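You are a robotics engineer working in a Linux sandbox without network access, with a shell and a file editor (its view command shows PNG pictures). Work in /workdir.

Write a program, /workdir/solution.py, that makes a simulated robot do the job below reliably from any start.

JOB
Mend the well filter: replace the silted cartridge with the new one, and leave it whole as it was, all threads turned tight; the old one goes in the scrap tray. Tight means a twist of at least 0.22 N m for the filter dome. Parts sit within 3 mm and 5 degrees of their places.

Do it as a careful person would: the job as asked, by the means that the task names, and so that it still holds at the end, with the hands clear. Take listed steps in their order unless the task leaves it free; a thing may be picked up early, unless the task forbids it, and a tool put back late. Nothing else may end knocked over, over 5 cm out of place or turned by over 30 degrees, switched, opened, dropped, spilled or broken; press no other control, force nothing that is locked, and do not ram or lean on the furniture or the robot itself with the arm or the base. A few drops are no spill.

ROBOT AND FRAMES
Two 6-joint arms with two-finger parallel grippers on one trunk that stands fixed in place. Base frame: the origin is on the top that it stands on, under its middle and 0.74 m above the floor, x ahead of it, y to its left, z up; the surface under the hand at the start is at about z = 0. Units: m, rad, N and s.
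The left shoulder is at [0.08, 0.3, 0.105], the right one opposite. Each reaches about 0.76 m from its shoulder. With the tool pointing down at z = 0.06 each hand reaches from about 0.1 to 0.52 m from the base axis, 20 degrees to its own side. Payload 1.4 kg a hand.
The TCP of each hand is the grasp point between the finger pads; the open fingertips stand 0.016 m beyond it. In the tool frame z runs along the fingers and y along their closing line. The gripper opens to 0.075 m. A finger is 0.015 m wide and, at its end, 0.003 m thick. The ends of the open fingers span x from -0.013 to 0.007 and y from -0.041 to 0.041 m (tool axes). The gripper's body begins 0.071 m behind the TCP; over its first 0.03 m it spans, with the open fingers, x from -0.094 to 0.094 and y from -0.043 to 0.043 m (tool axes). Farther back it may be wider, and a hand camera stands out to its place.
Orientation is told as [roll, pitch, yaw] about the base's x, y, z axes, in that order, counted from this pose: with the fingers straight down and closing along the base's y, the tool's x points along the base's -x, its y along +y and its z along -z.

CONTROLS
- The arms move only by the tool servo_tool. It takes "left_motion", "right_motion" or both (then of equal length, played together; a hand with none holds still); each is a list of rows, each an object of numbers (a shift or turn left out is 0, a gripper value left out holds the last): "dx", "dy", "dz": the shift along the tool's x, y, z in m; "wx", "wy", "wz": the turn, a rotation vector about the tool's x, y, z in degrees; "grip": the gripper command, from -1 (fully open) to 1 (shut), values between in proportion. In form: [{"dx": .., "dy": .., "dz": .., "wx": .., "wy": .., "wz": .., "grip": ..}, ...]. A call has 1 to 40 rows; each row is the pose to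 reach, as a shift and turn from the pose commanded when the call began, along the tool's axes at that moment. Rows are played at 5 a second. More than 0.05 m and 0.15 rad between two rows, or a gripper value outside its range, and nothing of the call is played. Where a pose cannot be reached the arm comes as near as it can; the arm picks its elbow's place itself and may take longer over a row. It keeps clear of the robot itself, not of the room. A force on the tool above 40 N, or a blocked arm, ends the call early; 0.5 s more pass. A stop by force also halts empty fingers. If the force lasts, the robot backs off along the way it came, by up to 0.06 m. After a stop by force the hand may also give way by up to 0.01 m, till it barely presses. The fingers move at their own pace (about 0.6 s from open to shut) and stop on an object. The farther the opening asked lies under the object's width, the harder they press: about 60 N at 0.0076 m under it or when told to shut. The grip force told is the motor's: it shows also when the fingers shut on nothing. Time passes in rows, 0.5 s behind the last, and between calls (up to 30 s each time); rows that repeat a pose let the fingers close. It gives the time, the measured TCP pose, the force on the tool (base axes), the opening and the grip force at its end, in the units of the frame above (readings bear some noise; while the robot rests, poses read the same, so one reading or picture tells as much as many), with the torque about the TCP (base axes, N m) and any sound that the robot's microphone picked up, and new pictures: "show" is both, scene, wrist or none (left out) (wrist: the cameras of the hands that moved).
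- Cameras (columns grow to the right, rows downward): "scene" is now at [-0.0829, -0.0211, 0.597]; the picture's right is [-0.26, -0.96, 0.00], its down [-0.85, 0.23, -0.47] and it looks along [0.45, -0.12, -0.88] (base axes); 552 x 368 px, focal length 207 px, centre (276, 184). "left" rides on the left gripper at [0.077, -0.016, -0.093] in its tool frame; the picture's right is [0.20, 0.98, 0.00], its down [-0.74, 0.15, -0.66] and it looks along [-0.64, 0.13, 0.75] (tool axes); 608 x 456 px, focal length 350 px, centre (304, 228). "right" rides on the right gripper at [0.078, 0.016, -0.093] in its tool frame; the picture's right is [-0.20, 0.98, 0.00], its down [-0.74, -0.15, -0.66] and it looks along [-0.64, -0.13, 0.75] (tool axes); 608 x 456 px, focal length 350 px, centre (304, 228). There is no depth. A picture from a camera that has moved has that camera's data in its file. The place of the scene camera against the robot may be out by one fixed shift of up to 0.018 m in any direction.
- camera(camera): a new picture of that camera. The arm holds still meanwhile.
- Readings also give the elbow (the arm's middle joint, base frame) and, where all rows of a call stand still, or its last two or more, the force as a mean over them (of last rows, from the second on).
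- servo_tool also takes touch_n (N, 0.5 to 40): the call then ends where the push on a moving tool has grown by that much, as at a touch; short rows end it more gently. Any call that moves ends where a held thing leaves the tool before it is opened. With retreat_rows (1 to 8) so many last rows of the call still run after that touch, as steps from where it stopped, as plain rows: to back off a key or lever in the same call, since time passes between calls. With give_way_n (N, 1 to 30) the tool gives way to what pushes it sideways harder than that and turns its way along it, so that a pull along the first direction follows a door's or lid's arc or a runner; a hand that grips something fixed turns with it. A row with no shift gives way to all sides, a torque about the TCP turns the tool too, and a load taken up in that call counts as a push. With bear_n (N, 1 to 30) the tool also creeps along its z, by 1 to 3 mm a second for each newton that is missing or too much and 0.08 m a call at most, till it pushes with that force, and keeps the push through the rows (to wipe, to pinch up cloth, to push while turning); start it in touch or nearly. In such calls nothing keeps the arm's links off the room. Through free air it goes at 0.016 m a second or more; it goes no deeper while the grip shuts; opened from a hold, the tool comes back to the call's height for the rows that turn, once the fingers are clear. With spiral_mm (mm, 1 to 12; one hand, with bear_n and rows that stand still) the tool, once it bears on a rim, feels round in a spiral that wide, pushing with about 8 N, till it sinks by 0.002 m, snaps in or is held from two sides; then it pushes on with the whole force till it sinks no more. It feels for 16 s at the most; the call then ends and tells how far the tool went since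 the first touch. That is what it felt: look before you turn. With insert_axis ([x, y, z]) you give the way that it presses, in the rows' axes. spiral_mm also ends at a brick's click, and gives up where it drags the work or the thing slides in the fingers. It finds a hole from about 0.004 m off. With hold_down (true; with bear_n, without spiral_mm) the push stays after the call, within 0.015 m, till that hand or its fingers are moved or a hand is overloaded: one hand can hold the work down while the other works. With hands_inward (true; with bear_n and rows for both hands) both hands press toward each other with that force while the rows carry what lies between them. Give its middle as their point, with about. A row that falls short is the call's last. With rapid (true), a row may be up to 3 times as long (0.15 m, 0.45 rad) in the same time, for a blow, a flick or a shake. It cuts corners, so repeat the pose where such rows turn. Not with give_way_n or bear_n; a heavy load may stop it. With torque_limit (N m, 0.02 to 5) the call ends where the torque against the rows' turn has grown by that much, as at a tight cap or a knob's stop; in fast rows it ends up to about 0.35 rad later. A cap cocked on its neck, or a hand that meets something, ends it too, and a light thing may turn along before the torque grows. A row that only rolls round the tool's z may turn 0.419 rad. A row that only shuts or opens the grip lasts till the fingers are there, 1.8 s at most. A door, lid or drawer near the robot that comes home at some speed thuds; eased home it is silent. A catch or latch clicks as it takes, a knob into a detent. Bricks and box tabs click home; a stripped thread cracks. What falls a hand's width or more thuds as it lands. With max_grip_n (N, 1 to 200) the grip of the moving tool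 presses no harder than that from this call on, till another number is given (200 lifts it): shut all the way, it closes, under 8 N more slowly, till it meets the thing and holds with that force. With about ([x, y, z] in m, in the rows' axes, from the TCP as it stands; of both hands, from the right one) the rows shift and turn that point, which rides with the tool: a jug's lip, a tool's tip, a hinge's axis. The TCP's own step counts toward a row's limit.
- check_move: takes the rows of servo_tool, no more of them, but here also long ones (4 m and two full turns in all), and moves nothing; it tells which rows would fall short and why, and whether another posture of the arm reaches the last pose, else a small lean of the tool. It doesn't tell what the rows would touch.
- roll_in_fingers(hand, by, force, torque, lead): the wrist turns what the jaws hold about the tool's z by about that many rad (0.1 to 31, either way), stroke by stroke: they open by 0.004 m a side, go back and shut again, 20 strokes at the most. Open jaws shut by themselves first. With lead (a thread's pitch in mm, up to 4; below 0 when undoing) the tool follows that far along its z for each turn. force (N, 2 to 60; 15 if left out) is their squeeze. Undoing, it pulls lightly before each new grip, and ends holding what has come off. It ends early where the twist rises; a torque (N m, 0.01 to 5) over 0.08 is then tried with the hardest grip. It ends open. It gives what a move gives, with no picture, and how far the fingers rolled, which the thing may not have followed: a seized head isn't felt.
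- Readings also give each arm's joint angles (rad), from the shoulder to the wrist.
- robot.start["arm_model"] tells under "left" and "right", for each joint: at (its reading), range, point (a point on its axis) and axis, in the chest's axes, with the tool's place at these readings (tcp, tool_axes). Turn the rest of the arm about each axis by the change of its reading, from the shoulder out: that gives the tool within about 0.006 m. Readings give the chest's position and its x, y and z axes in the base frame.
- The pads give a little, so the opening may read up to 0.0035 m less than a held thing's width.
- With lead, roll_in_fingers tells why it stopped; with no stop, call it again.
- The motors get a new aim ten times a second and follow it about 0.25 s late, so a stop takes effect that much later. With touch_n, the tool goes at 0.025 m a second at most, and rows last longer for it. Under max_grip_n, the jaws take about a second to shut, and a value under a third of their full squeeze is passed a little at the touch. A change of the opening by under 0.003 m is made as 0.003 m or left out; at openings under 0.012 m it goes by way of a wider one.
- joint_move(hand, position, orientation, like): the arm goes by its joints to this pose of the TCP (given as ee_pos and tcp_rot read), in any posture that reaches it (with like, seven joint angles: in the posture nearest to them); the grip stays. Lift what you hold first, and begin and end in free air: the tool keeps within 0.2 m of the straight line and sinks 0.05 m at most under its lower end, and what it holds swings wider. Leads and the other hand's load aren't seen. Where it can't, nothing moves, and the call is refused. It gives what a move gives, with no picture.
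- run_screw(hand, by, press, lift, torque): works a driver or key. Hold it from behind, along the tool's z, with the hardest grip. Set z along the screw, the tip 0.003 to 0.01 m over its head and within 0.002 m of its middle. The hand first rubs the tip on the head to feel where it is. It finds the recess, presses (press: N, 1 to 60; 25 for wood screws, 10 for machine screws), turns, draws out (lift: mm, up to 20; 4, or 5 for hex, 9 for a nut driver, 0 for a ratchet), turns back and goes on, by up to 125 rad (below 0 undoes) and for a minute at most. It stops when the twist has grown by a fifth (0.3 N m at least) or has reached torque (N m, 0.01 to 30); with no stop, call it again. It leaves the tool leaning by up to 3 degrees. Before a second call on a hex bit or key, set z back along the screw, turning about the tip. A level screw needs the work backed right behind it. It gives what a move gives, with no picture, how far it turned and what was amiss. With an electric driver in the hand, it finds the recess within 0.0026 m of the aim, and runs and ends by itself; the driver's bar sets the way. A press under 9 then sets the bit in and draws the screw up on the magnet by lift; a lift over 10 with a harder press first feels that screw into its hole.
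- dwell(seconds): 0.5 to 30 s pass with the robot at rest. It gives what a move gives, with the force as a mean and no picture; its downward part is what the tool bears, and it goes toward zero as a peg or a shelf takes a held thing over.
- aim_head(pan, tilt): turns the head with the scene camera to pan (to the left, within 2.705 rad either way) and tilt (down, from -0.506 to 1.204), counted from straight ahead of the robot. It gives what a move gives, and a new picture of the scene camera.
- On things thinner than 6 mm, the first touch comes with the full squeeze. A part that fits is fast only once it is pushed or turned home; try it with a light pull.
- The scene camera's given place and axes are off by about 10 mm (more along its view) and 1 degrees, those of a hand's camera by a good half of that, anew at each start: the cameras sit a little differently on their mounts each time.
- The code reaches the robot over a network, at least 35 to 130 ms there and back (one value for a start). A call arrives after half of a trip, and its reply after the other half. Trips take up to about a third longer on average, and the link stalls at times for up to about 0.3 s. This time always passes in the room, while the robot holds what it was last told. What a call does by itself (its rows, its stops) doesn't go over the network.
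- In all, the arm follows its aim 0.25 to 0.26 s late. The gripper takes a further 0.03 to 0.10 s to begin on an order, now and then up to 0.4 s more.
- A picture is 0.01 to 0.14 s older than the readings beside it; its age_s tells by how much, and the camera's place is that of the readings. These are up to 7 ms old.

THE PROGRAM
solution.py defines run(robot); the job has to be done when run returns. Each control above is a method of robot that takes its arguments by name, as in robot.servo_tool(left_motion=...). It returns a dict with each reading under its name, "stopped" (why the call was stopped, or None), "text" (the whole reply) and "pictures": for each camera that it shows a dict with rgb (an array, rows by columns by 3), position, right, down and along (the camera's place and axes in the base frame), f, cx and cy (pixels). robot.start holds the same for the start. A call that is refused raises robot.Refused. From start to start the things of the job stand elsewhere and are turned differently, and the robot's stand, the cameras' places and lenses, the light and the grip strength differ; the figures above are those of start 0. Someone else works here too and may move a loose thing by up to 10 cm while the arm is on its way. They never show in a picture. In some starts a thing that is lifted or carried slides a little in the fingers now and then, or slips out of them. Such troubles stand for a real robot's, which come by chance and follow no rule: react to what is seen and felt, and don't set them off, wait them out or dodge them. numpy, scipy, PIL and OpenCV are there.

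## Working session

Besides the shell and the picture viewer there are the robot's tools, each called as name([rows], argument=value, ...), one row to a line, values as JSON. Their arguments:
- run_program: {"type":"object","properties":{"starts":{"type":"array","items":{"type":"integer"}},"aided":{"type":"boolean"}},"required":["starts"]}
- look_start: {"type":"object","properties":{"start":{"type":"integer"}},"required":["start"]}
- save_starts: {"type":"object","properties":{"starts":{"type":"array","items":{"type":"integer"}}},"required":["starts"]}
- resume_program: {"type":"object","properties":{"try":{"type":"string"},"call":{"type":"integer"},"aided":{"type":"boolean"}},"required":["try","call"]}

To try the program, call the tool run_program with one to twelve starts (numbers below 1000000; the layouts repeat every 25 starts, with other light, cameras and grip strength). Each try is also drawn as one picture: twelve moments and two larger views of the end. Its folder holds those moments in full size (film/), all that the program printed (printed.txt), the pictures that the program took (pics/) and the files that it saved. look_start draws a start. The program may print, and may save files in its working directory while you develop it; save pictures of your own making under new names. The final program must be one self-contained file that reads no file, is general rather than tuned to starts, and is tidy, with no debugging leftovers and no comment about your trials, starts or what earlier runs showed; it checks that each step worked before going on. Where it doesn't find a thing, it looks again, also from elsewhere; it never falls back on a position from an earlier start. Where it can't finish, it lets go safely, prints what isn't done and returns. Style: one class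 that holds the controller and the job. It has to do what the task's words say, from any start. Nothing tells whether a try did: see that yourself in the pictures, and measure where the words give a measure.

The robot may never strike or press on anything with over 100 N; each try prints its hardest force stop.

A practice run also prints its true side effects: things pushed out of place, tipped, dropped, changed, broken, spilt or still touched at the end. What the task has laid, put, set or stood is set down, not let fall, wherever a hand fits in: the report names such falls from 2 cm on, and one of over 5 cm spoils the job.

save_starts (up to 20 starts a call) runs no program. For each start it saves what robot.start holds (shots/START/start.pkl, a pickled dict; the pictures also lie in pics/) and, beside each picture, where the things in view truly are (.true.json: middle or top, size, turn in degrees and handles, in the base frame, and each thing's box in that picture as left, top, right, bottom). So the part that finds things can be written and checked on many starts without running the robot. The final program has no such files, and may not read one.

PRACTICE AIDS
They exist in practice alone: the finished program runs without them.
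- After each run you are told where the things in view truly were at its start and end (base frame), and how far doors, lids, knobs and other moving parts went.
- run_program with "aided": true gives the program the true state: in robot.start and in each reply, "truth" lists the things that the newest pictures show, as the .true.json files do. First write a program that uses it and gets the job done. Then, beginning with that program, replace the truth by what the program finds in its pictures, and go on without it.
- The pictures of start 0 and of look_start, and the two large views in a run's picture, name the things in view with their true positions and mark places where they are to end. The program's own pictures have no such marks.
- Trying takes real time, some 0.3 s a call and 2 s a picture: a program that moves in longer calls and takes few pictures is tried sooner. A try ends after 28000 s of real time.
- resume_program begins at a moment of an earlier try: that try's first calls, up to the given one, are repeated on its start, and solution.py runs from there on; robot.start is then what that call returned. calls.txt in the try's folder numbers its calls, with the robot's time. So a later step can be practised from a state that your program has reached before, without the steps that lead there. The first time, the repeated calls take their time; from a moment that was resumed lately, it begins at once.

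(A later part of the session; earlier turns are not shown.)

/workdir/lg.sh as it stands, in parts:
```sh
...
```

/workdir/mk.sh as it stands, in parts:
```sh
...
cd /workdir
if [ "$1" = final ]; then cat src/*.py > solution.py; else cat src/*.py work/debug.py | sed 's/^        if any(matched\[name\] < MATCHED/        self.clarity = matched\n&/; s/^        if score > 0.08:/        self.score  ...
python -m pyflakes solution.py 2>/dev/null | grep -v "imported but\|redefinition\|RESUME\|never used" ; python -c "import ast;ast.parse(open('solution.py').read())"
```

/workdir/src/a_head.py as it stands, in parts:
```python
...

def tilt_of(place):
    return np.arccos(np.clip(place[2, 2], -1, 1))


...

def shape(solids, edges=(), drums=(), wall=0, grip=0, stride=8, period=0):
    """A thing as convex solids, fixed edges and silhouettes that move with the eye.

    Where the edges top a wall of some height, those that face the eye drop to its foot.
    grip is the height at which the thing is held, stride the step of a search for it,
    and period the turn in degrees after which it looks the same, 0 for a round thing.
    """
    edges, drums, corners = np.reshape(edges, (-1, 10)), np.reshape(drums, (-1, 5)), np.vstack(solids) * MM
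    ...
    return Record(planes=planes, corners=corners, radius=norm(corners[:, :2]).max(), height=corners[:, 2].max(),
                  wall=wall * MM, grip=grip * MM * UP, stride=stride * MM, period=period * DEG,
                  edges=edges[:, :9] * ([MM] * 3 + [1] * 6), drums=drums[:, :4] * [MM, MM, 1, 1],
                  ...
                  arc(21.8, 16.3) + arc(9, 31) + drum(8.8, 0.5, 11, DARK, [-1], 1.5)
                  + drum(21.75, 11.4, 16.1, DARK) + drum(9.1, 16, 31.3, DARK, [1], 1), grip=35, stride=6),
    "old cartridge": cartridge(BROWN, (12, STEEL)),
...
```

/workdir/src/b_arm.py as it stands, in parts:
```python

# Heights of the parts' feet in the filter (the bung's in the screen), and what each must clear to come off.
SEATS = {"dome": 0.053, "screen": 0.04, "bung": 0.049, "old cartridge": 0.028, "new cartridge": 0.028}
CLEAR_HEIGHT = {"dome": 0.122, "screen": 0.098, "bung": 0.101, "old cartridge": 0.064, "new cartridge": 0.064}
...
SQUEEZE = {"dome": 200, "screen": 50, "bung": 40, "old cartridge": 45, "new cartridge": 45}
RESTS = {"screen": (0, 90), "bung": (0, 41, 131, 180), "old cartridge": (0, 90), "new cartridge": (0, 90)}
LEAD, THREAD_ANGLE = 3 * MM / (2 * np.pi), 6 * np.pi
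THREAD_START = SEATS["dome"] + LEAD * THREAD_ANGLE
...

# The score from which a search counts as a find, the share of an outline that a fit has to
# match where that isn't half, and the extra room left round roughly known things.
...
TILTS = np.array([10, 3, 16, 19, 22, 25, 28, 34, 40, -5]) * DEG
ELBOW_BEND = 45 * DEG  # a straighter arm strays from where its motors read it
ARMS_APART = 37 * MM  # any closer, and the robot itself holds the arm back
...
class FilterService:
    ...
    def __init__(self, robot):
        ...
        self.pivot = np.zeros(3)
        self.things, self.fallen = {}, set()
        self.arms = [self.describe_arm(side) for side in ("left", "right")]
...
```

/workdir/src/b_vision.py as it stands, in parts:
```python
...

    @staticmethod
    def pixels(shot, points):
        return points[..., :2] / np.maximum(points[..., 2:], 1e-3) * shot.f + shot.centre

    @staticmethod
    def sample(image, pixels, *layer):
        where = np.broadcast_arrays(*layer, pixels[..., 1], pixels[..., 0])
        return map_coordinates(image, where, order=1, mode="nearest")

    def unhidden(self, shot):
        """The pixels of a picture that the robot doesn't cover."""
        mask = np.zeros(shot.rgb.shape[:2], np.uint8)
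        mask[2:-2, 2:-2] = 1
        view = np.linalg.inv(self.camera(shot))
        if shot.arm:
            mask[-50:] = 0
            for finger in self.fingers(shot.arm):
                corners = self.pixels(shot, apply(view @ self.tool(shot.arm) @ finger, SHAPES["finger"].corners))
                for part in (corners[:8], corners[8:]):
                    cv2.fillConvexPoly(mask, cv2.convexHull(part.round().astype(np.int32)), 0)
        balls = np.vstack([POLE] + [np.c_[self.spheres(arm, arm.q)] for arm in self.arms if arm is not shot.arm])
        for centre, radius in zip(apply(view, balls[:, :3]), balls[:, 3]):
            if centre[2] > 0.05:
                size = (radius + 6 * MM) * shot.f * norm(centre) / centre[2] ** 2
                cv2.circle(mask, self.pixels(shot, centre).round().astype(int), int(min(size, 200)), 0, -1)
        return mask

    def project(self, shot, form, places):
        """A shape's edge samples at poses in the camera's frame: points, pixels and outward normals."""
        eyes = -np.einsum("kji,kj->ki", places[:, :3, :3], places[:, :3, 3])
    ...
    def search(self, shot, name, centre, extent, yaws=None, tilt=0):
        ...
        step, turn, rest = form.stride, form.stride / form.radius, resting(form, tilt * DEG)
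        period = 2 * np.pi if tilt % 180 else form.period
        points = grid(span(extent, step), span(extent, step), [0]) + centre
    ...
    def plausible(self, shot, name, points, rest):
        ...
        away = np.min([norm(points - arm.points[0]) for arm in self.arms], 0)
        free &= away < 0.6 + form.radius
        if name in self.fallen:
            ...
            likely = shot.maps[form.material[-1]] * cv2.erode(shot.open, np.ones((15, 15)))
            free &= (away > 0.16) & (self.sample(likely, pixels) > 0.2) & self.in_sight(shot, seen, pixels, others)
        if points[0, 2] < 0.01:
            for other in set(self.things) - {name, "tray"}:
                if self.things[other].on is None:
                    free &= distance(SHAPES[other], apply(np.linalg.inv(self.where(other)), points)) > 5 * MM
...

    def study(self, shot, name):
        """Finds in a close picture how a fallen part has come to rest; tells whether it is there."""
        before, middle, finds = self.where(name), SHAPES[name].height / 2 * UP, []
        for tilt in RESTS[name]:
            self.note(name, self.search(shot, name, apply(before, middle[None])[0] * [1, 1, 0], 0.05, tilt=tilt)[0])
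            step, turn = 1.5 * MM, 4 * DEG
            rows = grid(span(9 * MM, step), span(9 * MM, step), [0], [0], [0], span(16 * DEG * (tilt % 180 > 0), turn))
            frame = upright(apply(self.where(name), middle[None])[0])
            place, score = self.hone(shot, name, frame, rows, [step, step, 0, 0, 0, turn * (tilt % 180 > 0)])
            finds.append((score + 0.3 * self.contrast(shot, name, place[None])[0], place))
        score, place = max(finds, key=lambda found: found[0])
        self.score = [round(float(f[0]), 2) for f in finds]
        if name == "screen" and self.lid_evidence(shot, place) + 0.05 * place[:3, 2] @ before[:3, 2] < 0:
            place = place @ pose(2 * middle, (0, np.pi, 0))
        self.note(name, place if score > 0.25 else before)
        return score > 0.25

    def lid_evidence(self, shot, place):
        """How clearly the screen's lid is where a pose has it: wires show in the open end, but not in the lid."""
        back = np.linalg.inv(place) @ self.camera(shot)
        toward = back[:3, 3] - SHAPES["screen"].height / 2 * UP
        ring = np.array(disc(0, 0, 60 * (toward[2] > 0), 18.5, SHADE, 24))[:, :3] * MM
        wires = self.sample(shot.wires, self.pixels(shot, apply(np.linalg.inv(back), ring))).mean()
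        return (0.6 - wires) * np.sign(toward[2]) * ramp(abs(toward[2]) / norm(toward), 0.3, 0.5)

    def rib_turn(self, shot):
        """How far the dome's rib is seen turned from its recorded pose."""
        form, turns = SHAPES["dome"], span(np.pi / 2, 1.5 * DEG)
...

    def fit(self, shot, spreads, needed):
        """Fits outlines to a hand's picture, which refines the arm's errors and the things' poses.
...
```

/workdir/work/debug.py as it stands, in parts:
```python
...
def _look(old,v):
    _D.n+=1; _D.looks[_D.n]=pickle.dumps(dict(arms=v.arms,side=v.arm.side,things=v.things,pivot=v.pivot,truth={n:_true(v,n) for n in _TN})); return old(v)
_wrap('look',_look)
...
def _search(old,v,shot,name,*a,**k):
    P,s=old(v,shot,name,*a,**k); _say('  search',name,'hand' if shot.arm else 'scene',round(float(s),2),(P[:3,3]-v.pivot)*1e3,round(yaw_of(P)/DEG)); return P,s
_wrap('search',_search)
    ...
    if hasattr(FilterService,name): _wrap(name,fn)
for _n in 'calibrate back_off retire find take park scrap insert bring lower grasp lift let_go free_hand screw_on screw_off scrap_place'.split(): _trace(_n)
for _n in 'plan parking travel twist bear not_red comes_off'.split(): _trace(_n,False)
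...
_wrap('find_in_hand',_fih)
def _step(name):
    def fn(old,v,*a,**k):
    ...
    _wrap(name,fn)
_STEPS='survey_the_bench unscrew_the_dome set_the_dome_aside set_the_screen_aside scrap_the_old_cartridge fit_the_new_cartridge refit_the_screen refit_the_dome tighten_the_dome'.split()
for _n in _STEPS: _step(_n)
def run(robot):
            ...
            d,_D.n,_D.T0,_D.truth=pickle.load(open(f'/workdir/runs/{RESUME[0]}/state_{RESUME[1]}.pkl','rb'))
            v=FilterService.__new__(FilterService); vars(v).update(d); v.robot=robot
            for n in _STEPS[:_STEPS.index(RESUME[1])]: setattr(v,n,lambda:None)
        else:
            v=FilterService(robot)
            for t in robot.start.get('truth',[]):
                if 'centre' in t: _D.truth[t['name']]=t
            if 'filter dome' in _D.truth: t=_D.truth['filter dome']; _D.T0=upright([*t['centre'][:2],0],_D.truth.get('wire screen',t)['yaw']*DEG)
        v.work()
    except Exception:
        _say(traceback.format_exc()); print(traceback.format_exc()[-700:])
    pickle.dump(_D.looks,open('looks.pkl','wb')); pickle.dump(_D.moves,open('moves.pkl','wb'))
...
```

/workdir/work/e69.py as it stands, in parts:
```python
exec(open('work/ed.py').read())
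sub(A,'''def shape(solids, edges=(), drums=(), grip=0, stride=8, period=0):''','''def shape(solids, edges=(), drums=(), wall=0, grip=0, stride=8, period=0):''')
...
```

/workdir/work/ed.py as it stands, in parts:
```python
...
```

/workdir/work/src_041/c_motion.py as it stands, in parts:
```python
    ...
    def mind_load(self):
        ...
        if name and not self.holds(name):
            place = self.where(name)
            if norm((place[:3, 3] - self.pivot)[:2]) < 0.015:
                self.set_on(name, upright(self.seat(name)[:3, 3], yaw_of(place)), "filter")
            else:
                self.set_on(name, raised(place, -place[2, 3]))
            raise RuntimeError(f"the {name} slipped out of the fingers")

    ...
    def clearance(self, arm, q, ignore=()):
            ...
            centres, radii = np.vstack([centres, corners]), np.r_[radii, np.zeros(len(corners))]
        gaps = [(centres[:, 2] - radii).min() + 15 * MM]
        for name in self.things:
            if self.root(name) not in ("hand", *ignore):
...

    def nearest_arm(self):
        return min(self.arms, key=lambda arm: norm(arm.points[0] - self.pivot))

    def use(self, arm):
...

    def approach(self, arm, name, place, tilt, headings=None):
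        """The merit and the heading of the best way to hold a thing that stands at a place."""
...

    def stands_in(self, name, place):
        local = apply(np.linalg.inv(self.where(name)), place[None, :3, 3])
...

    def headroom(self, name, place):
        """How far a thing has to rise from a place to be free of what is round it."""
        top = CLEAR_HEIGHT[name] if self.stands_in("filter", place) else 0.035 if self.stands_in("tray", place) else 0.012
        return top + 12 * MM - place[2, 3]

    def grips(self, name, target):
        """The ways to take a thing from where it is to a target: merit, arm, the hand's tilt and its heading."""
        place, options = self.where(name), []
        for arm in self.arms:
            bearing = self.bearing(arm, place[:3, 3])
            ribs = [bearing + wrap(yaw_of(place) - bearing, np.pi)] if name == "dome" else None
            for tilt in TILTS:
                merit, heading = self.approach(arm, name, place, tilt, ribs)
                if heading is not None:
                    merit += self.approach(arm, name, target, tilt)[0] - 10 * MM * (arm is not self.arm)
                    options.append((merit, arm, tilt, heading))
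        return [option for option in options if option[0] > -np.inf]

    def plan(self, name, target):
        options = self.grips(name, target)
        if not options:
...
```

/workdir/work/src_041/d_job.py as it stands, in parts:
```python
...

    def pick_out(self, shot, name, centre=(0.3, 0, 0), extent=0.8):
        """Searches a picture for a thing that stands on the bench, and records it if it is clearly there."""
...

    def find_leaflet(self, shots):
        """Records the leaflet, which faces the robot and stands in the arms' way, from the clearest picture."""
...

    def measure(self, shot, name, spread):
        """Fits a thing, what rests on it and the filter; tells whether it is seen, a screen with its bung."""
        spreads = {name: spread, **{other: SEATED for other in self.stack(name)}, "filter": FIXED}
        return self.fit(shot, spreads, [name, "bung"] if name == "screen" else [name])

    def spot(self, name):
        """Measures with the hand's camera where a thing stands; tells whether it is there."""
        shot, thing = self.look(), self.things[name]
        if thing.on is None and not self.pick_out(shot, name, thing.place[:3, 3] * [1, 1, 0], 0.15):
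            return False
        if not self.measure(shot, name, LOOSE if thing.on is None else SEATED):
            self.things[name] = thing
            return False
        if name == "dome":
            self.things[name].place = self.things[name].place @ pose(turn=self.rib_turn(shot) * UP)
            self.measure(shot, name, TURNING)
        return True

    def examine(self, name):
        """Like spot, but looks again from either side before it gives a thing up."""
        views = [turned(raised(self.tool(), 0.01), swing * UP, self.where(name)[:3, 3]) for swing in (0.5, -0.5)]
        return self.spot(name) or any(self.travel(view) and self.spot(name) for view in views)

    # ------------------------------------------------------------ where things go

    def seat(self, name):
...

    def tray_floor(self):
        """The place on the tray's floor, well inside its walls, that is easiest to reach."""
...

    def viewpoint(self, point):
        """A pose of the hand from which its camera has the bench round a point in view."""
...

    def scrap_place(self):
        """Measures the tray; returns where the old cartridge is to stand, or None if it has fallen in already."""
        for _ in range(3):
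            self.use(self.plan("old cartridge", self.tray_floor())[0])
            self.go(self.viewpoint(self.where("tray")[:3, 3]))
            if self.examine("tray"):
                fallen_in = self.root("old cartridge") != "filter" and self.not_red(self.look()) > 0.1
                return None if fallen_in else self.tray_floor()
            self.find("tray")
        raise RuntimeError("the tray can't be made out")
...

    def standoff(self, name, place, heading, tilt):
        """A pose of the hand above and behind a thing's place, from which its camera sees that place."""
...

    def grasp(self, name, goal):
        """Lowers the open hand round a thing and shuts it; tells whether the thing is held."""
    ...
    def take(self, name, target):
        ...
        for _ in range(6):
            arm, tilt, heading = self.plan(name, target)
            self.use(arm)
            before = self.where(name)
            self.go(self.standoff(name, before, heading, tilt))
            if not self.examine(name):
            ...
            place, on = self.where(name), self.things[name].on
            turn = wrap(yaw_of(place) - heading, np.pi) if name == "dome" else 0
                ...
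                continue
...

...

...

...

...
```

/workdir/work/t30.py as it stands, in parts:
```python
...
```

```bash
cd /workdir && cp -r src work/src_043 && python - <<'P'
import glob,re
# is the arm nearest to the tray always the one that scraps?
bad=0;n=0
for f in sorted(glob.glob('runs/04[013]_start*/log.txt')):
    s=open(f).read(); m=re.search(r'SCRAP_PLACE.*\n\d+ plan -> \((\w+)',s); t=re.search(r'scrap_place -> @\[\s*([-\d.]+)\s+([-\d.]+)',s)
    if m and t: n+=1; bad+=(m.group(1)=='left')!=(float(t.group(2))>0); print(m.group(1)[0],round(float(t.group(2))),end=' | ')
print(n,bad)
P
cat > work/e50.py <<'P'
exec(open('work/ed.py').read())
# ---- helpers and shapes
sub(A,'''def tilt_of(place):
    return np.arccos(np.clip(place[2, 2], -1, 1))
''','''def lean_of(place, heading):
    """How far a pose's z axis leans from straight up toward a heading."""
    return np.arctan2(place[:3, 2] @ direction(heading), place[2, 2])


def is_upright(place):
    return place[2, 2] > 0.95


def spun(place, like):
    """A pose turned about its own z axis till its y axis follows that of another."""
    return place @ pose(turn=yaw_of(np.linalg.inv(place) @ like) * UP)
''')
sub(A,'wall=0, grip=0, stride=8','wall=0, grip=0, reach=0, stride=8')
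sub(A,'''    grip is the height at which the thing is held, stride the step of a search for it,
    and period the turn in degrees after which it looks the same, 0 for a round thing.
''','''    grip is the height at which the thing is held, and reach how far beyond the TCP that
    point lies. stride is the step of a search for the thing, and period the turn in
    degrees after which it looks the same, 0 for a round one.
''')
sub(A,'grip=grip * MM * UP, stride','grip=grip * MM * UP, reach=reach * MM, stride')
sub(A,'grip=35, stride=6)','grip=28, reach=8, stride=6)')
# ---- constants
sub(B,'''# Heights of the parts' feet in the filter (the bung's in the screen), and what each must clear to come off.''','''# Heights of the parts' feet in the filter, and what each must clear to come off.''')
sub(B,'"bung": 0.049,','"bung": 0.089,')
sub(B,'''RESTS = {"screen": (0, 90), "bung": (0, 41, 131, 180), "old cartridge": (0, 90), "new cartridge": (0, 90)}
''','')
sub(B,'''# The score from which''','''# The tilts in degrees at which a part comes to rest after a fall, and from which a hand can right it.
RESTS = {"screen": (0, 90), "bung": (0, 41), "old cartridge": (0, 90), "new cartridge": (0, 90)}

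# The score from which''')
sub(B,'self.things, self.fallen = {}, set()','self.things, self.fallen, self.decoys = {}, set(), []')
# ---- vision
sub(V,'''            free &= (away > 0.16) & (self.sample(likely, pixels) > 0.2) & self.in_sight(shot, seen, pixels, others)
''','''            free &= (away > 0.16) & (self.sample(likely, pixels) > 0.2) & self.in_sight(shot, seen, pixels, others)
            for decoy in self.decoys:
                free &= norm((points - decoy)[:, :2]) > 0.03
''')
cut(V,'    def study(','    def rib_turn(','''    def study(self, shot, name):
        """Finds in a close picture how a fallen part has come to rest, without its load; tells whether it is there."""
        before, centre, finds = self.where(name), self.middle(name) * [1, 1, 0], []
        for load in self.stack(name):
            del self.things[load]
        for tilt in RESTS[name]:
            self.note(name, self.search(shot, name, centre, 0.12, tilt=tilt)[0])
            step, turn = 1.5 * MM, 4 * DEG
            rows = grid(span(9 * MM, step), span(9 * MM, step), [0], [0], [0], span(16 * DEG * (tilt > 0), turn))
            place, score = self.hone(shot, name, upright(self.middle(name)), rows, [step, step, 0, 0, 0, turn * (tilt > 0)])
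            finds.append((score + 0.3 * self.contrast(shot, name, place[None])[0], place))
        score, place = max(finds, key=lambda found: found[0])
        evidence = self.lid_evidence(shot, place) if name == "screen" else 0
        if name != "bung" and evidence + 0.05 * place[:3, 2] @ before[:3, 2] < -0.01:
            place = place @ pose(SHAPES[name].height * UP, (0, np.pi, 0))
        self.note(name, place)
        return score > 0.25

    def lid_evidence(self, shot, place):
        """How clearly the screen's lid is where a pose has it: wires show in the open end, but not in the lid."""
        back = np.linalg.inv(place) @ self.camera(shot)
        toward = back[:3, 3] - SHAPES["screen"].height / 2 * UP
        ring = np.array(disc(0, 0, 60 * (toward[2] > 0), 18.5, SHADE, 24))[:, :3] * MM
        wires = self.sample(shot.wires, self.pixels(shot, apply(np.linalg.inv(back), ring))).mean()
        return (0.8 - wires) * np.sign(toward[2]) * ramp(abs(toward[2]) / norm(toward), 0.3, 0.5)

''')
sub(V,'period = 2 * np.pi if tilt % 180 else form.period','period = 2 * np.pi if tilt else form.period')
sub(V,'''    def fit(self, shot, spreads, needed):''','''    def middle(self, name):
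        return (self.where(name) @ pose(SHAPES[name].height / 2 * UP))[:3, 3]

    def fit(self, shot, spreads, needed):''')
# ---- motion
sub(C,'''                self.set_on(name, raised(place, -place[2, 3]))
''','''                self.set_on(name, upright(self.middle(name) * [1, 1, 0], yaw_of(place)))
''')
sub(C,'''        gaps = [(centres[:, 2] - radii).min() + 15 * MM]
''','''        heights = centres[:, 2] - radii
        gaps = [heights.min() + 15 * MM, heights[:own + len(HAND)].min() - 5 * MM]
''')
sub(C,'''    def nearest_arm(self):
        return min(self.arms, key=lambda arm: norm(arm.points[0] - self.pivot))
''','''    def nearest_arm(self, name):
        return min(self.arms, key=lambda arm: norm(arm.points[0] - self.middle(name)))
''')
cut(C,'    def approach(','    def stands_in(','''    @staticmethod
    def holding(name, place, heading, angle):
        """The pose of a hand that holds a thing at a place: from a heading, at an angle to the thing's axis."""
        form = SHAPES[name]
        grip = form.grip if abs(angle) < 110 * DEG else form.height * UP - form.grip
        return hand_pose(apply(place, grip[None])[0], heading, angle - lean_of(place, heading)) @ pose(-form.reach * UP)

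    def approach(self, arm, name, place, angle, headings=None):
        """The merit and the heading of the best way to hold a thing at a place, at an angle to its axis."""
        bearing, rise = self.bearing(arm, place[:3, 3]), self.headroom(name, place) - 5 * MM
        ignore = [self.root(name)] if self.root(name) != "filter" else []
        ignore += [other for other in ("filter", "tray") if self.stands_in(other, place)]
        if headings is None:
            headings = bearing + SWINGS if abs(place[2, 2]) > 0.95 else yaw_of(place) + np.array([0, np.pi])
        best = -np.inf, None
        for heading in headings:
            tilt, hand = wrap(angle - lean_of(place, heading)), self.holding(name, place, heading, angle)
            cost = (6 * abs(wrap(heading - bearing)) + 12 * abs(tilt - 10 * DEG) + 40 * max(tilt - 25 * DEG, 0)) * MM
            if abs(tilt) > 62 * DEG or 20 * MM - cost < best[0]:
                continue
            low = self.posture(arm, hand, arm.zero, margin=0.09)
            high = None if low is None else self.posture(arm, raised(hand, rise), low, margin=0.06)
            if high is not None:
                room = min(20 * MM, *(self.clearance(arm, q, ignore) for q in (low, high)))
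                if room > 2 * MM and room - cost > best[0]:
                    best = room - cost, heading
        return best

''')
cut(C,'    def headroom(','    def plan(','''    def headroom(self, name, place):
        """How far a thing has to rise from a place to be free of what is round it."""
        tops = {"filter": CLEAR_HEIGHT[name], "tray": SHAPES["tray"].height}
        top = next((top for other, top in tops.items() if self.stands_in(other, place)), 12 * MM)
        return top + 12 * MM - apply(place, SHAPES[name].corners)[:, 2].min()

    def grips(self, name, target):
        """The ways to take a thing to a target: merit, arm, the hand's angle to the thing and its heading."""
        place, options = self.where(name), []
        for arm in self.arms:
            bearing = self.bearing(arm, place[:3, 3])
            ribs = [bearing + wrap(yaw_of(place) - bearing, np.pi)] if name == "dome" else None
            for angle in TILTS if is_upright(place) else span(135, 5) * DEG:
                merit, heading = self.approach(arm, name, place, angle, ribs)
                if heading is not None:
                    merit += self.approach(arm, name, target, angle)[0] - 10 * MM * (arm is not self.arm)
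                    options.append((merit, arm, angle, heading))
        return [option for option in options if option[0] > -np.inf]

''')
# ---- job
cut(D,'    def pick_out(','    def find_leaflet(','''    def pick_out(self, shot, name, centre=(0.3, 0, 0), extent=0.8, tilts=(0,)):
        """Searches a picture for a thing on the bench, and records it if it is clearly there."""
        yaws = [yaw_of(self.where(name))] if name == "dome" else None
        finds = [self.search(shot, name, centre, extent, yaws, tilt) for tilt in tilts]
        place, score = max(finds, key=lambda found: found[1])
        if score > CLEARLY[name]:
            self.note(name, place)
        return score > CLEARLY[name]

    def find(self, *names):
        for shot in self.lookouts():
            names = [name for name in names
                     if not self.pick_out(shot, name, tilts=RESTS[name] if name in self.fallen else (0,))]
            if not names:
                return
        raise RuntimeError(f"the {names[0]} is nowhere to be seen")

    def track_down(self, name):
        """Looks closely for a fallen part: where it should have landed, then at one likely spot after another."""
        self.decoys = []
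        for _ in range(6):
            self.use(self.nearest_arm(name))
            if self.travel(self.viewpoint(self.middle(name))) and self.examine(name):
                return
            self.decoys.append(self.middle(name))
            self.find(name)
        raise RuntimeError(f"the {name} can't be made out")

''')
cut(D,'    def measure(','    def examine(','''    def measure(self, shot, name, spread):
        """Fits a thing, what rests on it and the filter; tells whether it is seen, a screen with its bung."""
        spreads = {name: spread, **{other: SEATED for other in self.stack(name)}, "filter": FIXED}
        return self.fit(shot, spreads, [name, "bung"] if "bung" in spreads else [name])

    def spot(self, name):
        """Measures with the hand's camera where a thing is; tells whether it is there."""
        shot, records, on = self.look(), dict(self.things), self.things[name].on
        if is_upright(self.where(name)) and (on or self.pick_out(shot, name, self.middle(name) * [1, 1, 0], 0.15)):
            if self.measure(shot, name, SEATED if on else LOOSE):
                if name == "dome":
                    self.things[name].place = self.things[name].place @ pose(turn=self.rib_turn(shot) * UP)
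                    self.measure(shot, name, TURNING)
                return True
        self.things[name] = records[name]
        if name in self.fallen and not on and self.study(shot, name):
            return True
        self.things = records
        return False

''')
sub(D,'''    def tray_floor(self):''','''    def halfway(self, name):
        """A place on the bench to which one grip takes a thing: standing, or else lying across the arm's line."""
        spots = [self.parking(name)[:3, 3], *filter(self.bare, self.roomy_spots(name)[::4])]
        for tilt, swing in np.array([(0, 0), *[(RESTS[name][1], side) for side in (90, -90) if name in RESTS]]) * DEG:
            for spot in spots:
                place = upright(spot, self.bearing(self.arm, spot) + swing) @ resting(SHAPES[name], tilt)
                if self.grips(name, place):
                    return place
        raise RuntimeError(f"no hand can get at the {name}")

    def tray_floor(self):''')
sub(D,'self.use(self.plan("old cartridge", self.tray_floor())[0])','self.use(self.nearest_arm("tray"))')
sub(D,'''                fallen_in = self.root("old cartridge") != "filter" and self.not_red(self.look()) > 0.1
                return None if fallen_in else self.tray_floor()
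''','''                if self.root("old cartridge") == "filter" or self.not_red(self.look()) < 0.1:
                    return self.tray_floor()
                return self.set_on("old cartridge", self.tray_floor(), "tray")
''')
cut(D,'    def standoff(','    def grasp(','''    def standoff(self, name, place, heading, angle):
        """A pose of the hand above and behind a thing's place, from which its camera sees that place."""
        point = self.holding(name, place, heading, angle)[:3, 3] - 0.03 * direction(heading)
        tilt = np.clip(wrap(angle - lean_of(place, heading)), TILTS.min(), TILTS.max())
        return hand_pose(point + (0.045 if name == "dome" else 0.06) * UP, heading, tilt)

''')
sub(D,'''                place = self.where(name)
                place = place @ pose(turn=(yaw_of(self.tool()) - yaw_of(place)) * UP)
                self.note(name, np.linalg.inv(self.tool()) @ place, "hand")
''','''                self.note(name, np.linalg.inv(self.tool()) @ spun(self.where(name), self.tool()), "hand")
''')
sub(D,'arm, tilt, heading = self.plan(name, target)','arm, angle, heading = self.plan(name, target)')
sub(D,'self.standoff(name, before, heading, tilt)','self.standoff(name, before, heading, angle)')
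sub(D,'''            turn = wrap(yaw_of(place) - heading, np.pi) if name == "dome" else 0
            if norm(gap(before, place)[0]) > 0.02 or abs(turn) > 15 * DEG:
                continue
            goal = hand_pose(apply(place, SHAPES[name].grip[None])[0], heading + turn, tilt)
''','''            turn = wrap(yaw_of(place) - heading, np.pi) if name == "dome" or abs(place[2, 2]) < 0.95 else 0
            if norm(gap(before, place)[0]) > 0.02 or abs(turn) > 15 * DEG or before[:3, 2] @ place[:3, 2] < 0.9:
                continue
            goal = self.holding(name, place, heading + turn, angle)
''')
sub(D,'''        """The pose of the hand in which the held thing stands upright on a target."""
        return upright(target[:3, 3], heading) @ np.linalg.inv(self.things[name].place)
''','''        """The pose of the hand in which the held thing rests on a target."""
        return spun(target, upright(target[:3, 3], heading)) @ np.linalg.inv(self.things[name].place)
''')
sub(D,'''        tilts = np.array([0, 3, -3]) * DEG - np.arcsin(held.place[0, 2])
        headings = (self.approach(self.arm, name, target, tilt)[1] for tilt in tilts)
''','''        angles = np.array([0, 3, -3]) * DEG + np.arctan2(-held.place[0, 2], -held.place[2, 2])
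        headings = (self.approach(self.arm, name, target, angle)[1] for angle in angles)
''')
sub(D,'self.set_on(name, upright(target[:3, 3], yaw_of(self.where(name))), on)','self.set_on(name, spun(target, self.where(name)), on)')
cut(D,'        for tries_left in range(4, -1, -1):','    def free_hand(','''        for tries_left in range(5, -1, -1):
            try:
                target = destination()
                if target is None:
                    return
                if name in self.fallen and self.things[name].on is None:
                    self.track_down(name)
                for _ in range(3):
                    if not self.grips(name, target):
                        halfway = self.halfway(name)
                        self.take(name, halfway)
                        self.park(name, halfway)
                self.take(name, target)
                return put(name, target)
            except RuntimeError as trouble:
                if not tries_left:
                    raise
                print(f"Trying again, because {trouble}.")
            self.fallen |= {name} & set(RESTS)
            self.free_hand()

''')
sub(D,'self.use(self.nearest_arm())','self.use(self.nearest_arm("filter"))')
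sub(D,'self.arm = self.nearest_arm()','self.arm = self.nearest_arm("filter")')
sub(D,'''        self.note("bung", pose(SEATS["bung"] * UP), "screen")
''','''        self.set_on("bung", self.seat("bung"), "screen")
''')
sub(D,'''    def refit_the_dome(self):''','''    def refit_the_bung(self):
        """The bung rides on the screen; it needs putting back only if a fall has parted the two."""
        if "bung" not in self.things:
            self.set_on("bung", self.seat("bung"), "screen")
            if not self.examine("bung"):
                self.fallen.add("bung")
                self.find("bung")
                self.move("bung", self.insert, lambda: self.seat("bung"))

    def refit_the_dome(self):''')
sub(D,'''self.refit_the_screen,
                 self.refit_the_dome''','''self.refit_the_screen,
                 self.refit_the_bung, self.refit_the_dome''')
P
python work/e50.py && python - <<'P'
exec(open('/workdir/work/ed.py').read())
F='work/debug.py'
sub(F,"pivot=v.pivot,truth=","pivot=v.pivot,fallen=v.fallen,decoys=v.decoys,truth=")
sub(F,"screen_on screw_off scrap_place'","screw_on screw_off scrap_place'") if "screen_on" in open(F).read() else None
sub(F,"screw_off scrap_place'.split()","screw_off scrap_place track_down halfway'.split()")
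sub(F,"refit_the_screen refit_the_dome","refit_the_screen refit_the_bung refit_the_dome")
sub(F,"vars(v).update(d); v.robot=robot","v.fallen,v.decoys=set(),[]; vars(v).update(d); v.robot=robot")
sub(F,"def _step(name):","""def _study(old,v,shot,name):
    ok=old(v,shot,name); P=v.where(name)
    _say('  study',name,ok,getattr(v,'scores',''),(v.middle(name)-v.pivot)*1e3,'axis',P[:3,2]*10,f"ev {v.lid_evidence(shot,P):.2f}" if name=='screen' else '',_err(v,name))
    im=(255*(shot.rgb/255.)**0.8).astype(np.uint8)
    for u in v.project(shot,SHAPES[name],(np.linalg.inv(v.camera(shot))@P)[None])[1][0]:
        if abs(u).max()<3000: cv2.circle(im,u.round().astype(int),1,(0,255,0) if ok else (255,0,255),-1)
    cv2.imwrite(f'study{_D.n:04d}.jpg',im[...,::-1]); return ok
_wrap('study',_study)
def _step(name):""")
sub(F,"_say('  search',name,","_say('  search',name,round(np.degrees(np.arccos(min(1,P[2,2])))),")
sub('mk.sh',"self.score = score\\n&/'","self.score = score\\n&/; s/^        return score > 0.25/        self.scores = [round(float(f[0]), 2) for f in finds]\\n&/'")
sub('work/t30.py',"v.fallen=d.get('fallen',set());","v.fallen=d.get('fallen',set()); v.decoys=d.get('decoys',[]);")
sub('work/t30.py',"v.fallen=set(); vars","v.fallen=set(); v.decoys=[]; vars")
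P
./mk.sh 043_start281 scrap_the_old_cartridge; grep -n "=====" runs/043_start281/log.txt; sed -n 140,147p runs/043_start281/calls.txt | cut -c1-150
```

```text
r -449 | r -423 | r -422 | r -462 | r -426 | r -292 | r -295 | r -291 | l 499 | l 111 | l -198 | r -276 | r -464 | r -458 | r -418 | r -412 | r -440 | r -398 | l 89 | r -454 | r -400 | l -202 | r -294 | r -272 | r -406 | r -434 | r -451 | l 474 | r -418 | r -434 | r -419 | r -412 | r -420 | r -446 | r -443 | 35 2
1:0 ===== survey_the_bench
36:21 ===== unscrew_the_dome
112:80 ===== set_the_dome_aside
159:111 ===== set_the_screen_aside
205:144 ===== scrap_the_old_cartridge
140 265.3 s servo_tool
141 267.2 s servo_tool
142 268.5 s servo_tool
143 269.5 s servo_tool
144 269.5 s camera
145 278.1 s servo_tool
146 278.1 s camera
147 285.1 s servo_tool
```

```bash
cd /workdir && cat > work/t100.py <<'P'
exec(open('work/t30.py').read())
import re
seen=set()
for f in sorted(glob.glob('runs/04[013]_start*/state_scrap_the_old_cartridge.pkl')):
    run=f.split('/')[1]; k=int(run.split('start')[1])%25
    if k in seen: continue
    seen.add(k); v=state(run,'scrap_the_old_cartridge'); s=open(f'runs/{run}/log.txt').read()
    print(k,'working',v.arm.side[0],'planned',re.search(r'SCRAP_PLACE.*\n\d+ plan -> \((\w+)',s).group(1)[0],[round(float(norm(a.points[0]-v.middle('tray'))),2) for a in v.arms],end=' | ')
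P
python work/t100.py
```

```text
1 working r planned r [0.9, 0.49] | 6 working r planned r [0.89, 0.52] | 7 working r planned r [0.88, 0.49] | 11 working r planned r [0.93, 0.53] | 18 working r planned r [0.89, 0.5] | 21 working l planned r [0.63, 0.21] | 23 working l planned r [0.63, 0.21] | 24 working l planned r [0.63, 0.21] | 4 working l planned l [0.46, 0.91] | 15 working l planned l [0.26, 0.44] | 22 working l planned l [0.56, 0.17] | 0 working l planned r [0.63, 0.23] | 2 working r planned r [0.9, 0.48] | 3 working r planned r [0.88, 0.45] | 5 working r planned r [0.89, 0.51] | 9 working r planned r [0.87, 0.48] | 12 working r planned r [0.89, 0.49] | 14 working r planned r [0.86, 0.49] | 17 working r planned r [0.89, 0.48] | 19 working r planned r [0.87, 0.5] | 8 working r planned r [0.87, 0.49] | 10 working r planned r [0.84, 0.41] | 
```

```bash
cd /workdir && python - <<'P'
exec(open('/workdir/work/ed.py').read())
sub(D,'''            self.use(self.nearest_arm(name))
            if self.travel(self.viewpoint(self.middle(name))) and self.examine(name):
                return
''','''            if self.visit(name):
                return
''')
sub(D,'''            self.use(self.nearest_arm("tray"))
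            self.go(self.viewpoint(self.where("tray")[:3, 3]))
            if self.examine("tray"):
''','''            if self.visit("tray"):
''')
cut(D,'    def viewpoint(','    def scrap_place(','')
sub(D,'''    # ------------------------------------------------------------ where things go
''','''    def visit(self, name):
        """Takes a hand to where its camera has a thing on the bench in view, and examines the thing."""
        point = self.middle(name)
        if norm(point - self.arm.points[0]) > RANGE:
            self.use(self.nearest_arm(name))
        away = norm((point - self.arm.points[0])[:2])
        radius = np.clip(away - 0.1, 0.14, 0.4)
        tilt = max(np.arctan2(away - radius, 0.14) - 27 * DEG, -4 * DEG)
        view = self.hovering(self.arm, self.bearing(self.arm, point), radius, 0.14, tilt)
        return self.travel(view) and self.examine(name)

    # ------------------------------------------------------------ where things go
''')
sub(V,'free &= away < 0.6 + form.radius','free &= away < RANGE + form.radius')
sub(B,'ELBOW_BEND = 45','RANGE = 0.6  # how far from its stand an arm works\nELBOW_BEND = 45')
P
./mk.sh 043_start281 scrap_the_old_cartridge; cat > work/res.py <<'P'
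P
grep -n "viewpoint" -r src work/drop.py
```

```text
work/drop.py:37:        for g in (v.viewpoint(p),hand_pose(p+0.11*UP-0.03*direction(b),b,12*DEG),hand_pose(p+0.11*UP-0.03*direction(b+1),b+1,10*DEG)):
```

resume_program(try="043_start281", call=144, aided=true)

```text
start 281: the program ran to its end; ended at 658 s after 210 calls; force stops 0; side effects: none; picture: runs/044_start281/film.png
truly, at the start (base frame, m): new cartridge middle [0.474, -0.278, 0.035], turned 120.0 degrees; wire screen middle [0.247, -0.177, 0.071], turned -45.0 degrees; filter dome middle [0.247, -0.177, 0.102], turned -45.0 degrees; scrap tray middle [0.537, -0.438, 0.018], turned -45.0 degrees; leaflet middle [0.486, 0.004, 0.133], turned -40.0 degrees
truly, at the end (base frame, m): wire screen middle [0.248, -0.176, 0.07], turned -46.0 degrees; filter dome middle [0.247, -0.177, 0.102], turned 31.0 degrees; silted cartridge middle [0.493, -0.421, 0.039], turned -16.0 degrees; leaflet middle [0.486, 0.004, 0.133], turned -40.0 degrees; scrap tray middle [0.537, -0.438, 0.018], turned -45.0 degrees
Trying again, because the old cartridge slipped out of the fingers.
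calls 354 real 849
```

```bash
cd /workdir && ./lg.sh 044_start281 scrap_the_old 120 190 | grep -v " T10 "
```

```text
144 ===== scrap_the_old_cartridge
144 SCRAP_PLACE [336s]
145 t=277 r n=31 [186.1 -227.9 142.8] yaw -18 tl 13.2 F [-4 1 -1] Mz -0.01 w 0.075 
146 search tray 0 hand 0.79 [286.7 -265.8 0.] 134
146 fit True {'filter': 0.0, 'tray': 0.91} tool [0.1 -0.2 1.2] moved [-2.8 2. -0.] 
146 scrap_place -> @[496.2 -433.6 4.]
146 TAKE old cartridge @[496.2 -433.6 4.] [348s]
146 plan -> (right 0.279 0.514)
147 t=286 r n=16 [-26.3 -17. 145.] yaw 30 tl 15.5 F [4 2 3] Mz 0.06 w 0.075 
148 fit True {'filter': 0.92, 'old ca': 0.9} tool [-0.2 -0. 0.1] moved [-0.1 -0.2 0.] 
149 t=287 r n=2 [-3.4 -1.7 126.5] yaw 30 tl 15.3 F [0 -1 0] Mz 0.1 w 0.075 
149 GRASP old cartridge @[258.1 -188.1 86.] [359s]
153 t=293 r n=1 [0.9 0.4 84.9] yaw 29 tl 15.7 F [-1 1 2] Mz -0.08 w 0.075 
154 t=294 r n=2 [0.8 -0.5 85.7] yaw 30 tl 16.2 F [2 4 2] Mz -0.08 w 0.075 
155 t=296 r n=4 G45 [0.5 -0.3 85.7] yaw 30 tl 16.3 F [3 4 2] Mz -0.05 w 0.0459 
155 LIFT old cartridge @[257.9 -188.2 28.] filter [368s]
156 t=297 r n=4 [0.3 -0.8 95.4] yaw 29 tl 16.1 F [0 2 -4] Mz -0.06 w 0.0459 
157 t=299 r n=4 [-0.1 0.3 105.6] yaw 30 tl 16.3 F [-1 -1 -5] Mz -0.05 w 0.0459 
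158 t=300 r n=3 [0.7 -0.2 113.7] yaw 30 tl 16.3 F [0 0 -3] Mz -0.02 w 0.0459 
159 t=301 r n=4 [-1.1 0.5 124.3] yaw 30 tl 16.2 F [1 -1 -4] Mz 0.06 w 0.0459 
160 t=303 r n=4 [0.6 -1.7 133.7] yaw 29 tl 16.3 F [-4 0 -5] Mz -0.03 w 0.0459 
160 PARK old cartridge @[496.2 -433.6 4.] [377s]
160 BRING old cartridge @[496.2 -433.6 4.] [377s]
161 inhand old cartridge 0.37 slid [-0.1 0. -0.] 0.1 was now 
162 t=307 r n=20 [180.7 -119.5 153.9] yaw 31 tl 16.2 F [0 0 0] Mz -0.01 w 0.0 STOP 11 (right hand): the held thing left the tool; the commanded pose is now the measured one
162 FREE_HAND [383s]
163 t=309 r n=2 [180.7 -119.4 153.9] yaw 31 tl 16.2 F [1 1 0] Mz -0.02 w 0.075 
164 t=310 r n=2 [182.8 -119.4 185.2] yaw 31 tl 16.9 F [-7 0 -3] Mz 0.0 w 0.075 
164 SCRAP_PLACE [386s]
165 t=313 r n=12 [179.6 -231.8 138.4] yaw -17 tl 9.0 F [5 -2 1] Mz 0.09 w 0.075 
166 search tray 0 hand 0.95 [289.5 -266.5 0.] 134
166 fit True {'filter': 0.0, 'tray': 0.88} tool [0.1 -0.1 0.6] moved [-2.5 1.1 -0.] 
167 not_red -> 0.000
167 scrap_place -> @[499.3 -435.1 4.]
167 TRACK_DOWN old cartridge [391s]
168 t=316 r n=9 [83.9 -118. 139.3] yaw -1 tl 8.6 F [6 -1 3] Mz 0.07 w 0.075 
169 search old cartridge 0 hand 0.92 [163.2 -112.5 0.] 0
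169 fit True {'filter': 0.4, 'old ca': 0.69} tool [-0.5 -0.1 -0.2] moved [-3.5 0.4 -0.] 
169 TAKE old cartridge @[499.3 -435.1 4.] [399s]
169 plan -> (right 0.279 -0.001)
170 t=324 r n=7 [126. -111.6 121.6] yaw -0 tl 15.9 F [5 0 3] Mz 0.05 w 0.075 
171 search old cartridge 0 hand 0.92 [160.7 -112.2 0.] 0
171 fit True {'filter': 0.0, 'old ca': 0.71} tool [0. -0.1 0.7] moved [-1.5 0.2 -0.] 
172 t=326 r n=3 [159.1 -111.7 97.2] yaw 0 tl 16.1 F [-6 0 -2] Mz -0.07 w 0.075 
172 GRASP old cartridge @[417.2 -299.9 58.] [410s]
175 t=330 r n=1 [159.8 -111.3 57.8] yaw -1 tl 16.2 F [1 0 2] Mz 0.08 w 0.075 
176 t=333 r n=4 G45 [159.5 -111.2 57.5] yaw -1 tl 16.1 F [2 0 3] Mz 0.1 w 0.0463 
176 LIFT old cartridge @[417.2 -299.9 -0.] None [417s]
177 t=334 r n=3 [157.9 -112.4 64.] yaw -1 tl 16.1 F [0 -1 -4] Mz -0.01 w 0.0463 
178 t=335 r n=4 [159.1 -110.9 72.5] yaw -1 tl 15.9 F [0 -1 -5] Mz 0.07 w 0.0463 
179 t=336 r n=4 [160.2 -111.4 81.7] yaw -1 tl 16.1 F [1 0 -4] Mz 0.06 w 0.0463 
179 PARK old cartridge @[499.3 -435.1 4.] [422s]
179 BRING old cartridge @[499.3 -435.1 4.] [422s]
180 inhand old cartridge 0.32 slid [-0.1 0.6 1.] 0.1 was now 
181 t=342 r n=18 [240.8 -246. 108.7] yaw 33 tl 16.0 F [7 -2 1] Mz -0.08 w 0.0463 
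182 inhand old cartridge 0.42 slid [0.3 0. -0.3] -0.0 was now 
182 bring -> (0.574 shot)
182 fit True {'tray': 0.94} tool [-0.1 -0.2 0.7] moved [0.1 1.5 -0.] 
182 not_red -> 0.002
182 LOWER old cartridge @[499.3 -435.1 4.] 0.574 [433s]
183 t=344 r n=3 [241.8 -245.6 97.1] yaw 33 tl 16.0 F [9 -3 2] Mz -0.06 w 0.0463 
184 t=345 r n=2 [242.2 -247.5 98.1] yaw 33 tl 16.3 F [3 0 -3] Mz -0.06 w 0.0463 
185 t=346 r n=2 [241.1 -247.4 101.] yaw 33 tl 16.5 F [10 -3 2] Mz -0.08 w 0.0463 
186 t=346 r n=2 [240.3 -246.4 100.3] yaw 33 tl 16.4 F [12 -4 2] Mz -0.04 w 0.0463 
187 t=347 r n=2 [242.6 -247.4 102.9] yaw 33 tl 16.9 F [5 -1 0] Mz -0.03 w 0.0463 
192 t=354 r n=5 bear_n=8 [242.3 -245.7 61.2] yaw 33 tl 16.8 F [2 -2 9] Mz 0.05 w 0.0463 
192 bear -> 0.002
192 LET_GO old cartridge @[499.3 -435.1 4.] tray [449s]
193 t=356 r n=2 [242.8 -245.8 58.8] yaw 33 tl 16.7 F [2 -1 3] Mz 0.02 w 0.075 
194 t=357 r n=5 [244.3 -246.5 71.8] yaw 33 tl 16.8 F [-10 3 -2] Mz 0.03 w 0.075 
195 t=359 r n=5 [243. -245.3 83.8] yaw 33 tl 16.6 F [-4 1 -3] Mz 0.01 w 0.075 
196 t=360 r n=6 [242.1 -245.3 99.9] yaw 33 tl 16.6 F [-7 1 -4] Mz 0.04 w 0.075 
197 t=362 r n=2 [219.2 -263.8 117.9] yaw 33 tl 16.5 F [8 -4 3] Mz -0.11 w 0.075 
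198 fit True {'filter': 0.0, 'old ca': 0.9} tool [-0.6 -0.4 -0.2] moved [1.2 0.2 0.6] 
198 ===== fit_the_new_cartridge
198 TAKE new cartridge @[258. -188. 28.] [460s]
198 plan -> (right 0.175 0.043)
199 t=369 r n=13 [183.8 -95.5 117.1] yaw 3 tl 9.4 F [3 0 1] Mz 0.01 w 0.075 
200 search new cartridge 0 hand 1.0 [227. -105. 0.] 0
200 fit True {'filter': 0.0, 'new ca': 0.84} tool [0. -0. 0.4] moved [-1.5 0.2 -0.] 
201 t=371 r n=3 [221.1 -107.6 101.4] yaw 2 tl 10.1 F [-9 1 -2] Mz -0.04 w 0.075 
201 GRASP new cartridge @[483.5 -292.8 58.] [470s]
205 t=376 r n=1 [225.7 -103.2 60.7] yaw 2 tl 10.3 F [-9 -1 -2] Mz 0.02 w 0.075 
206 t=377 r n=2 [224.4 -104.1 59.4] yaw 2 tl 9.8 F [0 0 2] Mz 0.04 w 0.075 
207 t=378 r n=2 [223.4 -104.1 56.8] yaw 2 tl 9.4 F [-9 -1 -1] Mz 0.03 w 0.075 
208 t=379 r n=2 [226.8 -105.2 57.9] yaw 2 tl 9.8 F [-10 0 -2] Mz 0.01 w 0.075 
209 t=380 r n=2 [224.7 -105. 56.4] yaw 2 tl 9.4 F [5 0 1] Mz 0.01 w 0.075 
210 t=382 r n=4 G45 [223.6 -104.8 55.6] yaw 2 tl 9.3 F [2 0 0] Mz 0.05 w 0.0469 
210 LIFT new cartridge @[483.5 -292.8 -0.] None [480s]
211 t=383 r n=3 [225.5 -104.3 62.3] yaw 2 tl 9.7 F [1 1 -4] Mz -0.02 w 0.0469 
212 t=385 r n=4 [223.5 -105.2 73.9] yaw 2 tl 9.4 F [-1 1 -4] Mz 0.04 w 0.0469 
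213 t=386 r n=2 [225.1 -104.3 79.7] yaw 2 tl 9.4 F [-10 0 -3] Mz 0.04 w 0.0469 
213 INSERT new cartridge @[258. -188. 28.] [485s]
213 BRING new cartridge @[258. -188. 28.] [485s]
214 inhand new cartridge 0.39 slid [0.1 -0. -0.1] -0.6 was now 
215 t=390 r n=15 [-1.7 -1.2 128.] yaw 30 tl 8.1 F [3 0 2] Mz 0.06 w 0.0469 
216 inhand new cartridge 0.4 slid [0.1 -0. -0.1] -0.0 was now 
216 bring -> (0.514 shot)
216 LOWER new cartridge @[258. -188. 28.] 0.514 [495s]
217 t=392 r n=1 [-1.6 -1. 126.9] yaw 29 tl 8.9 F [5 1 2] Mz 0.07 w 0.0469 
222 t=399 r n=5 bear_n=8 [-1.4 -0.2 82.9] yaw 29 tl 8.5 F [-3 -1 9] Mz -0.05 w 0.0469 
222 bear -> 0.000
222 LET_GO new cartridge @[258. -188. 28.] filter [507s]
223 t=400 r n=2 [-1.1 0.7 81.9] yaw 29 tl 8.7 F [2 1 2] Mz -0.05 w 0.0749 
```

```bash
cd /workdir && python - <<'P'
exec(open('/workdir/work/ed.py').read())
F='work/debug.py'
sub(F,"""            for n in _STEPS[:_STEPS.index(RESUME[1])]: setattr(v,n,lambda:None)
""","""            for n in _STEPS[:_STEPS.index(RESUME[1])]: setattr(v,n,lambda:None)
            if 'LOOK' in globals():
                d=pickle.loads(pickle.load(open(f'/workdir/runs/{RESUME[0]}/looks.pkl','rb'))[LOOK]); _D.n=LOOK-1
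                v.arms,v.things=d['arms'],d['things']; v.arm=[a for a in v.arms if a.side==d['side']][0]; v.fallen=set(d.get('fallen',()))|set(FALLEN)
                def first(): _say('=====',RESUME[1]); eval(FIRST,globals(),dict(v=v))
                first.__name__=RESUME[1]; setattr(v,RESUME[1],first)
            if 'LAST' in globals():
                for n in _STEPS[_STEPS.index(LAST)+1:]: setattr(v,n,lambda:None)
""")
P
./mk.sh 043_start281 scrap_the_old_cartridge; cat >> solution.py <<'P'
LOOK=165; FALLEN=['old cartridge']; LAST=RESUME[1]; FIRST="v.move('old cartridge',v.park,v.scrap_place)"
P
```

```text
(no output)
```

resume_program(try="043_start281", call=164, aided=true)

```text
start 281: the program ran to its end; ended at 322 s after 6 calls; force stops 0; side effects: none; picture: runs/045_start281/film.png
truly, at the start (base frame, m): new cartridge middle [0.474, -0.278, 0.035], turned 120.0 degrees; wire screen middle [0.247, -0.177, 0.071], turned -45.0 degrees; filter dome middle [0.247, -0.177, 0.102], turned -45.0 degrees; scrap tray middle [0.537, -0.438, 0.018], turned -45.0 degrees; leaflet middle [0.486, 0.004, 0.133], turned -40.0 degrees
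truly, at the end (base frame, m): new cartridge middle [0.474, -0.278, 0.035], turned 120.0 degrees; wire screen middle [0.123, 0.092, 0.031], turned 5.0 degrees; sealing bung middle [0.123, 0.091, 0.066], turned 5.0 degrees; filter dome middle [0.331, -0.374, 0.049], turned -17.0 degrees; silted cartridge middle [0.494, -0.426, 0.039], turned -90.0 degrees; leaflet middle [0.486, 0.004, 0.133], turned -40.0 degrees; scrap tray middle [0.537, -0.438, 0.018], turned -45.0 degrees
calls 170 real 52
```

```bash
cd /workdir && ./lg.sh 045_start281 scrap_the_old 120 190 | grep -v " T10 "
```

```text
164 ===== scrap_the_old_cartridge
164 SCRAP_PLACE [43s]
165 t=315 r n=5 [214.8 -349.9 86.9] yaw -32 tl 9.9 F [10 -8 3] Mz 0.01 w 0.0747 
166 search tray 0 hand 0.5 [292.1 -258.1 0.] 134
166 fit True {'filter': 0.0, 'tray': 0.68} tool [0.7 0.4 1.5] moved [-2.7 -3.1 -0.] 
167 not_red -> 0.188
167 FREE_HAND [47s]
168 t=316 r n=2 [215.4 -350.3 87.5] yaw -32 tl 10.2 F [10 -6 3] Mz 0.01 w 0.0747 
169 t=317 r n=2 [200.1 -340.8 101.5] yaw -32 tl 17.4 F [5 -3 1] Mz 0.03 w 0.0747 
169 RETIRE [48s]
170 t=322 r n=18 [83. -143.6 159.1] yaw -1 tl 18.0 F [3 -1 1] Mz -0.03 w 0.0747 
```

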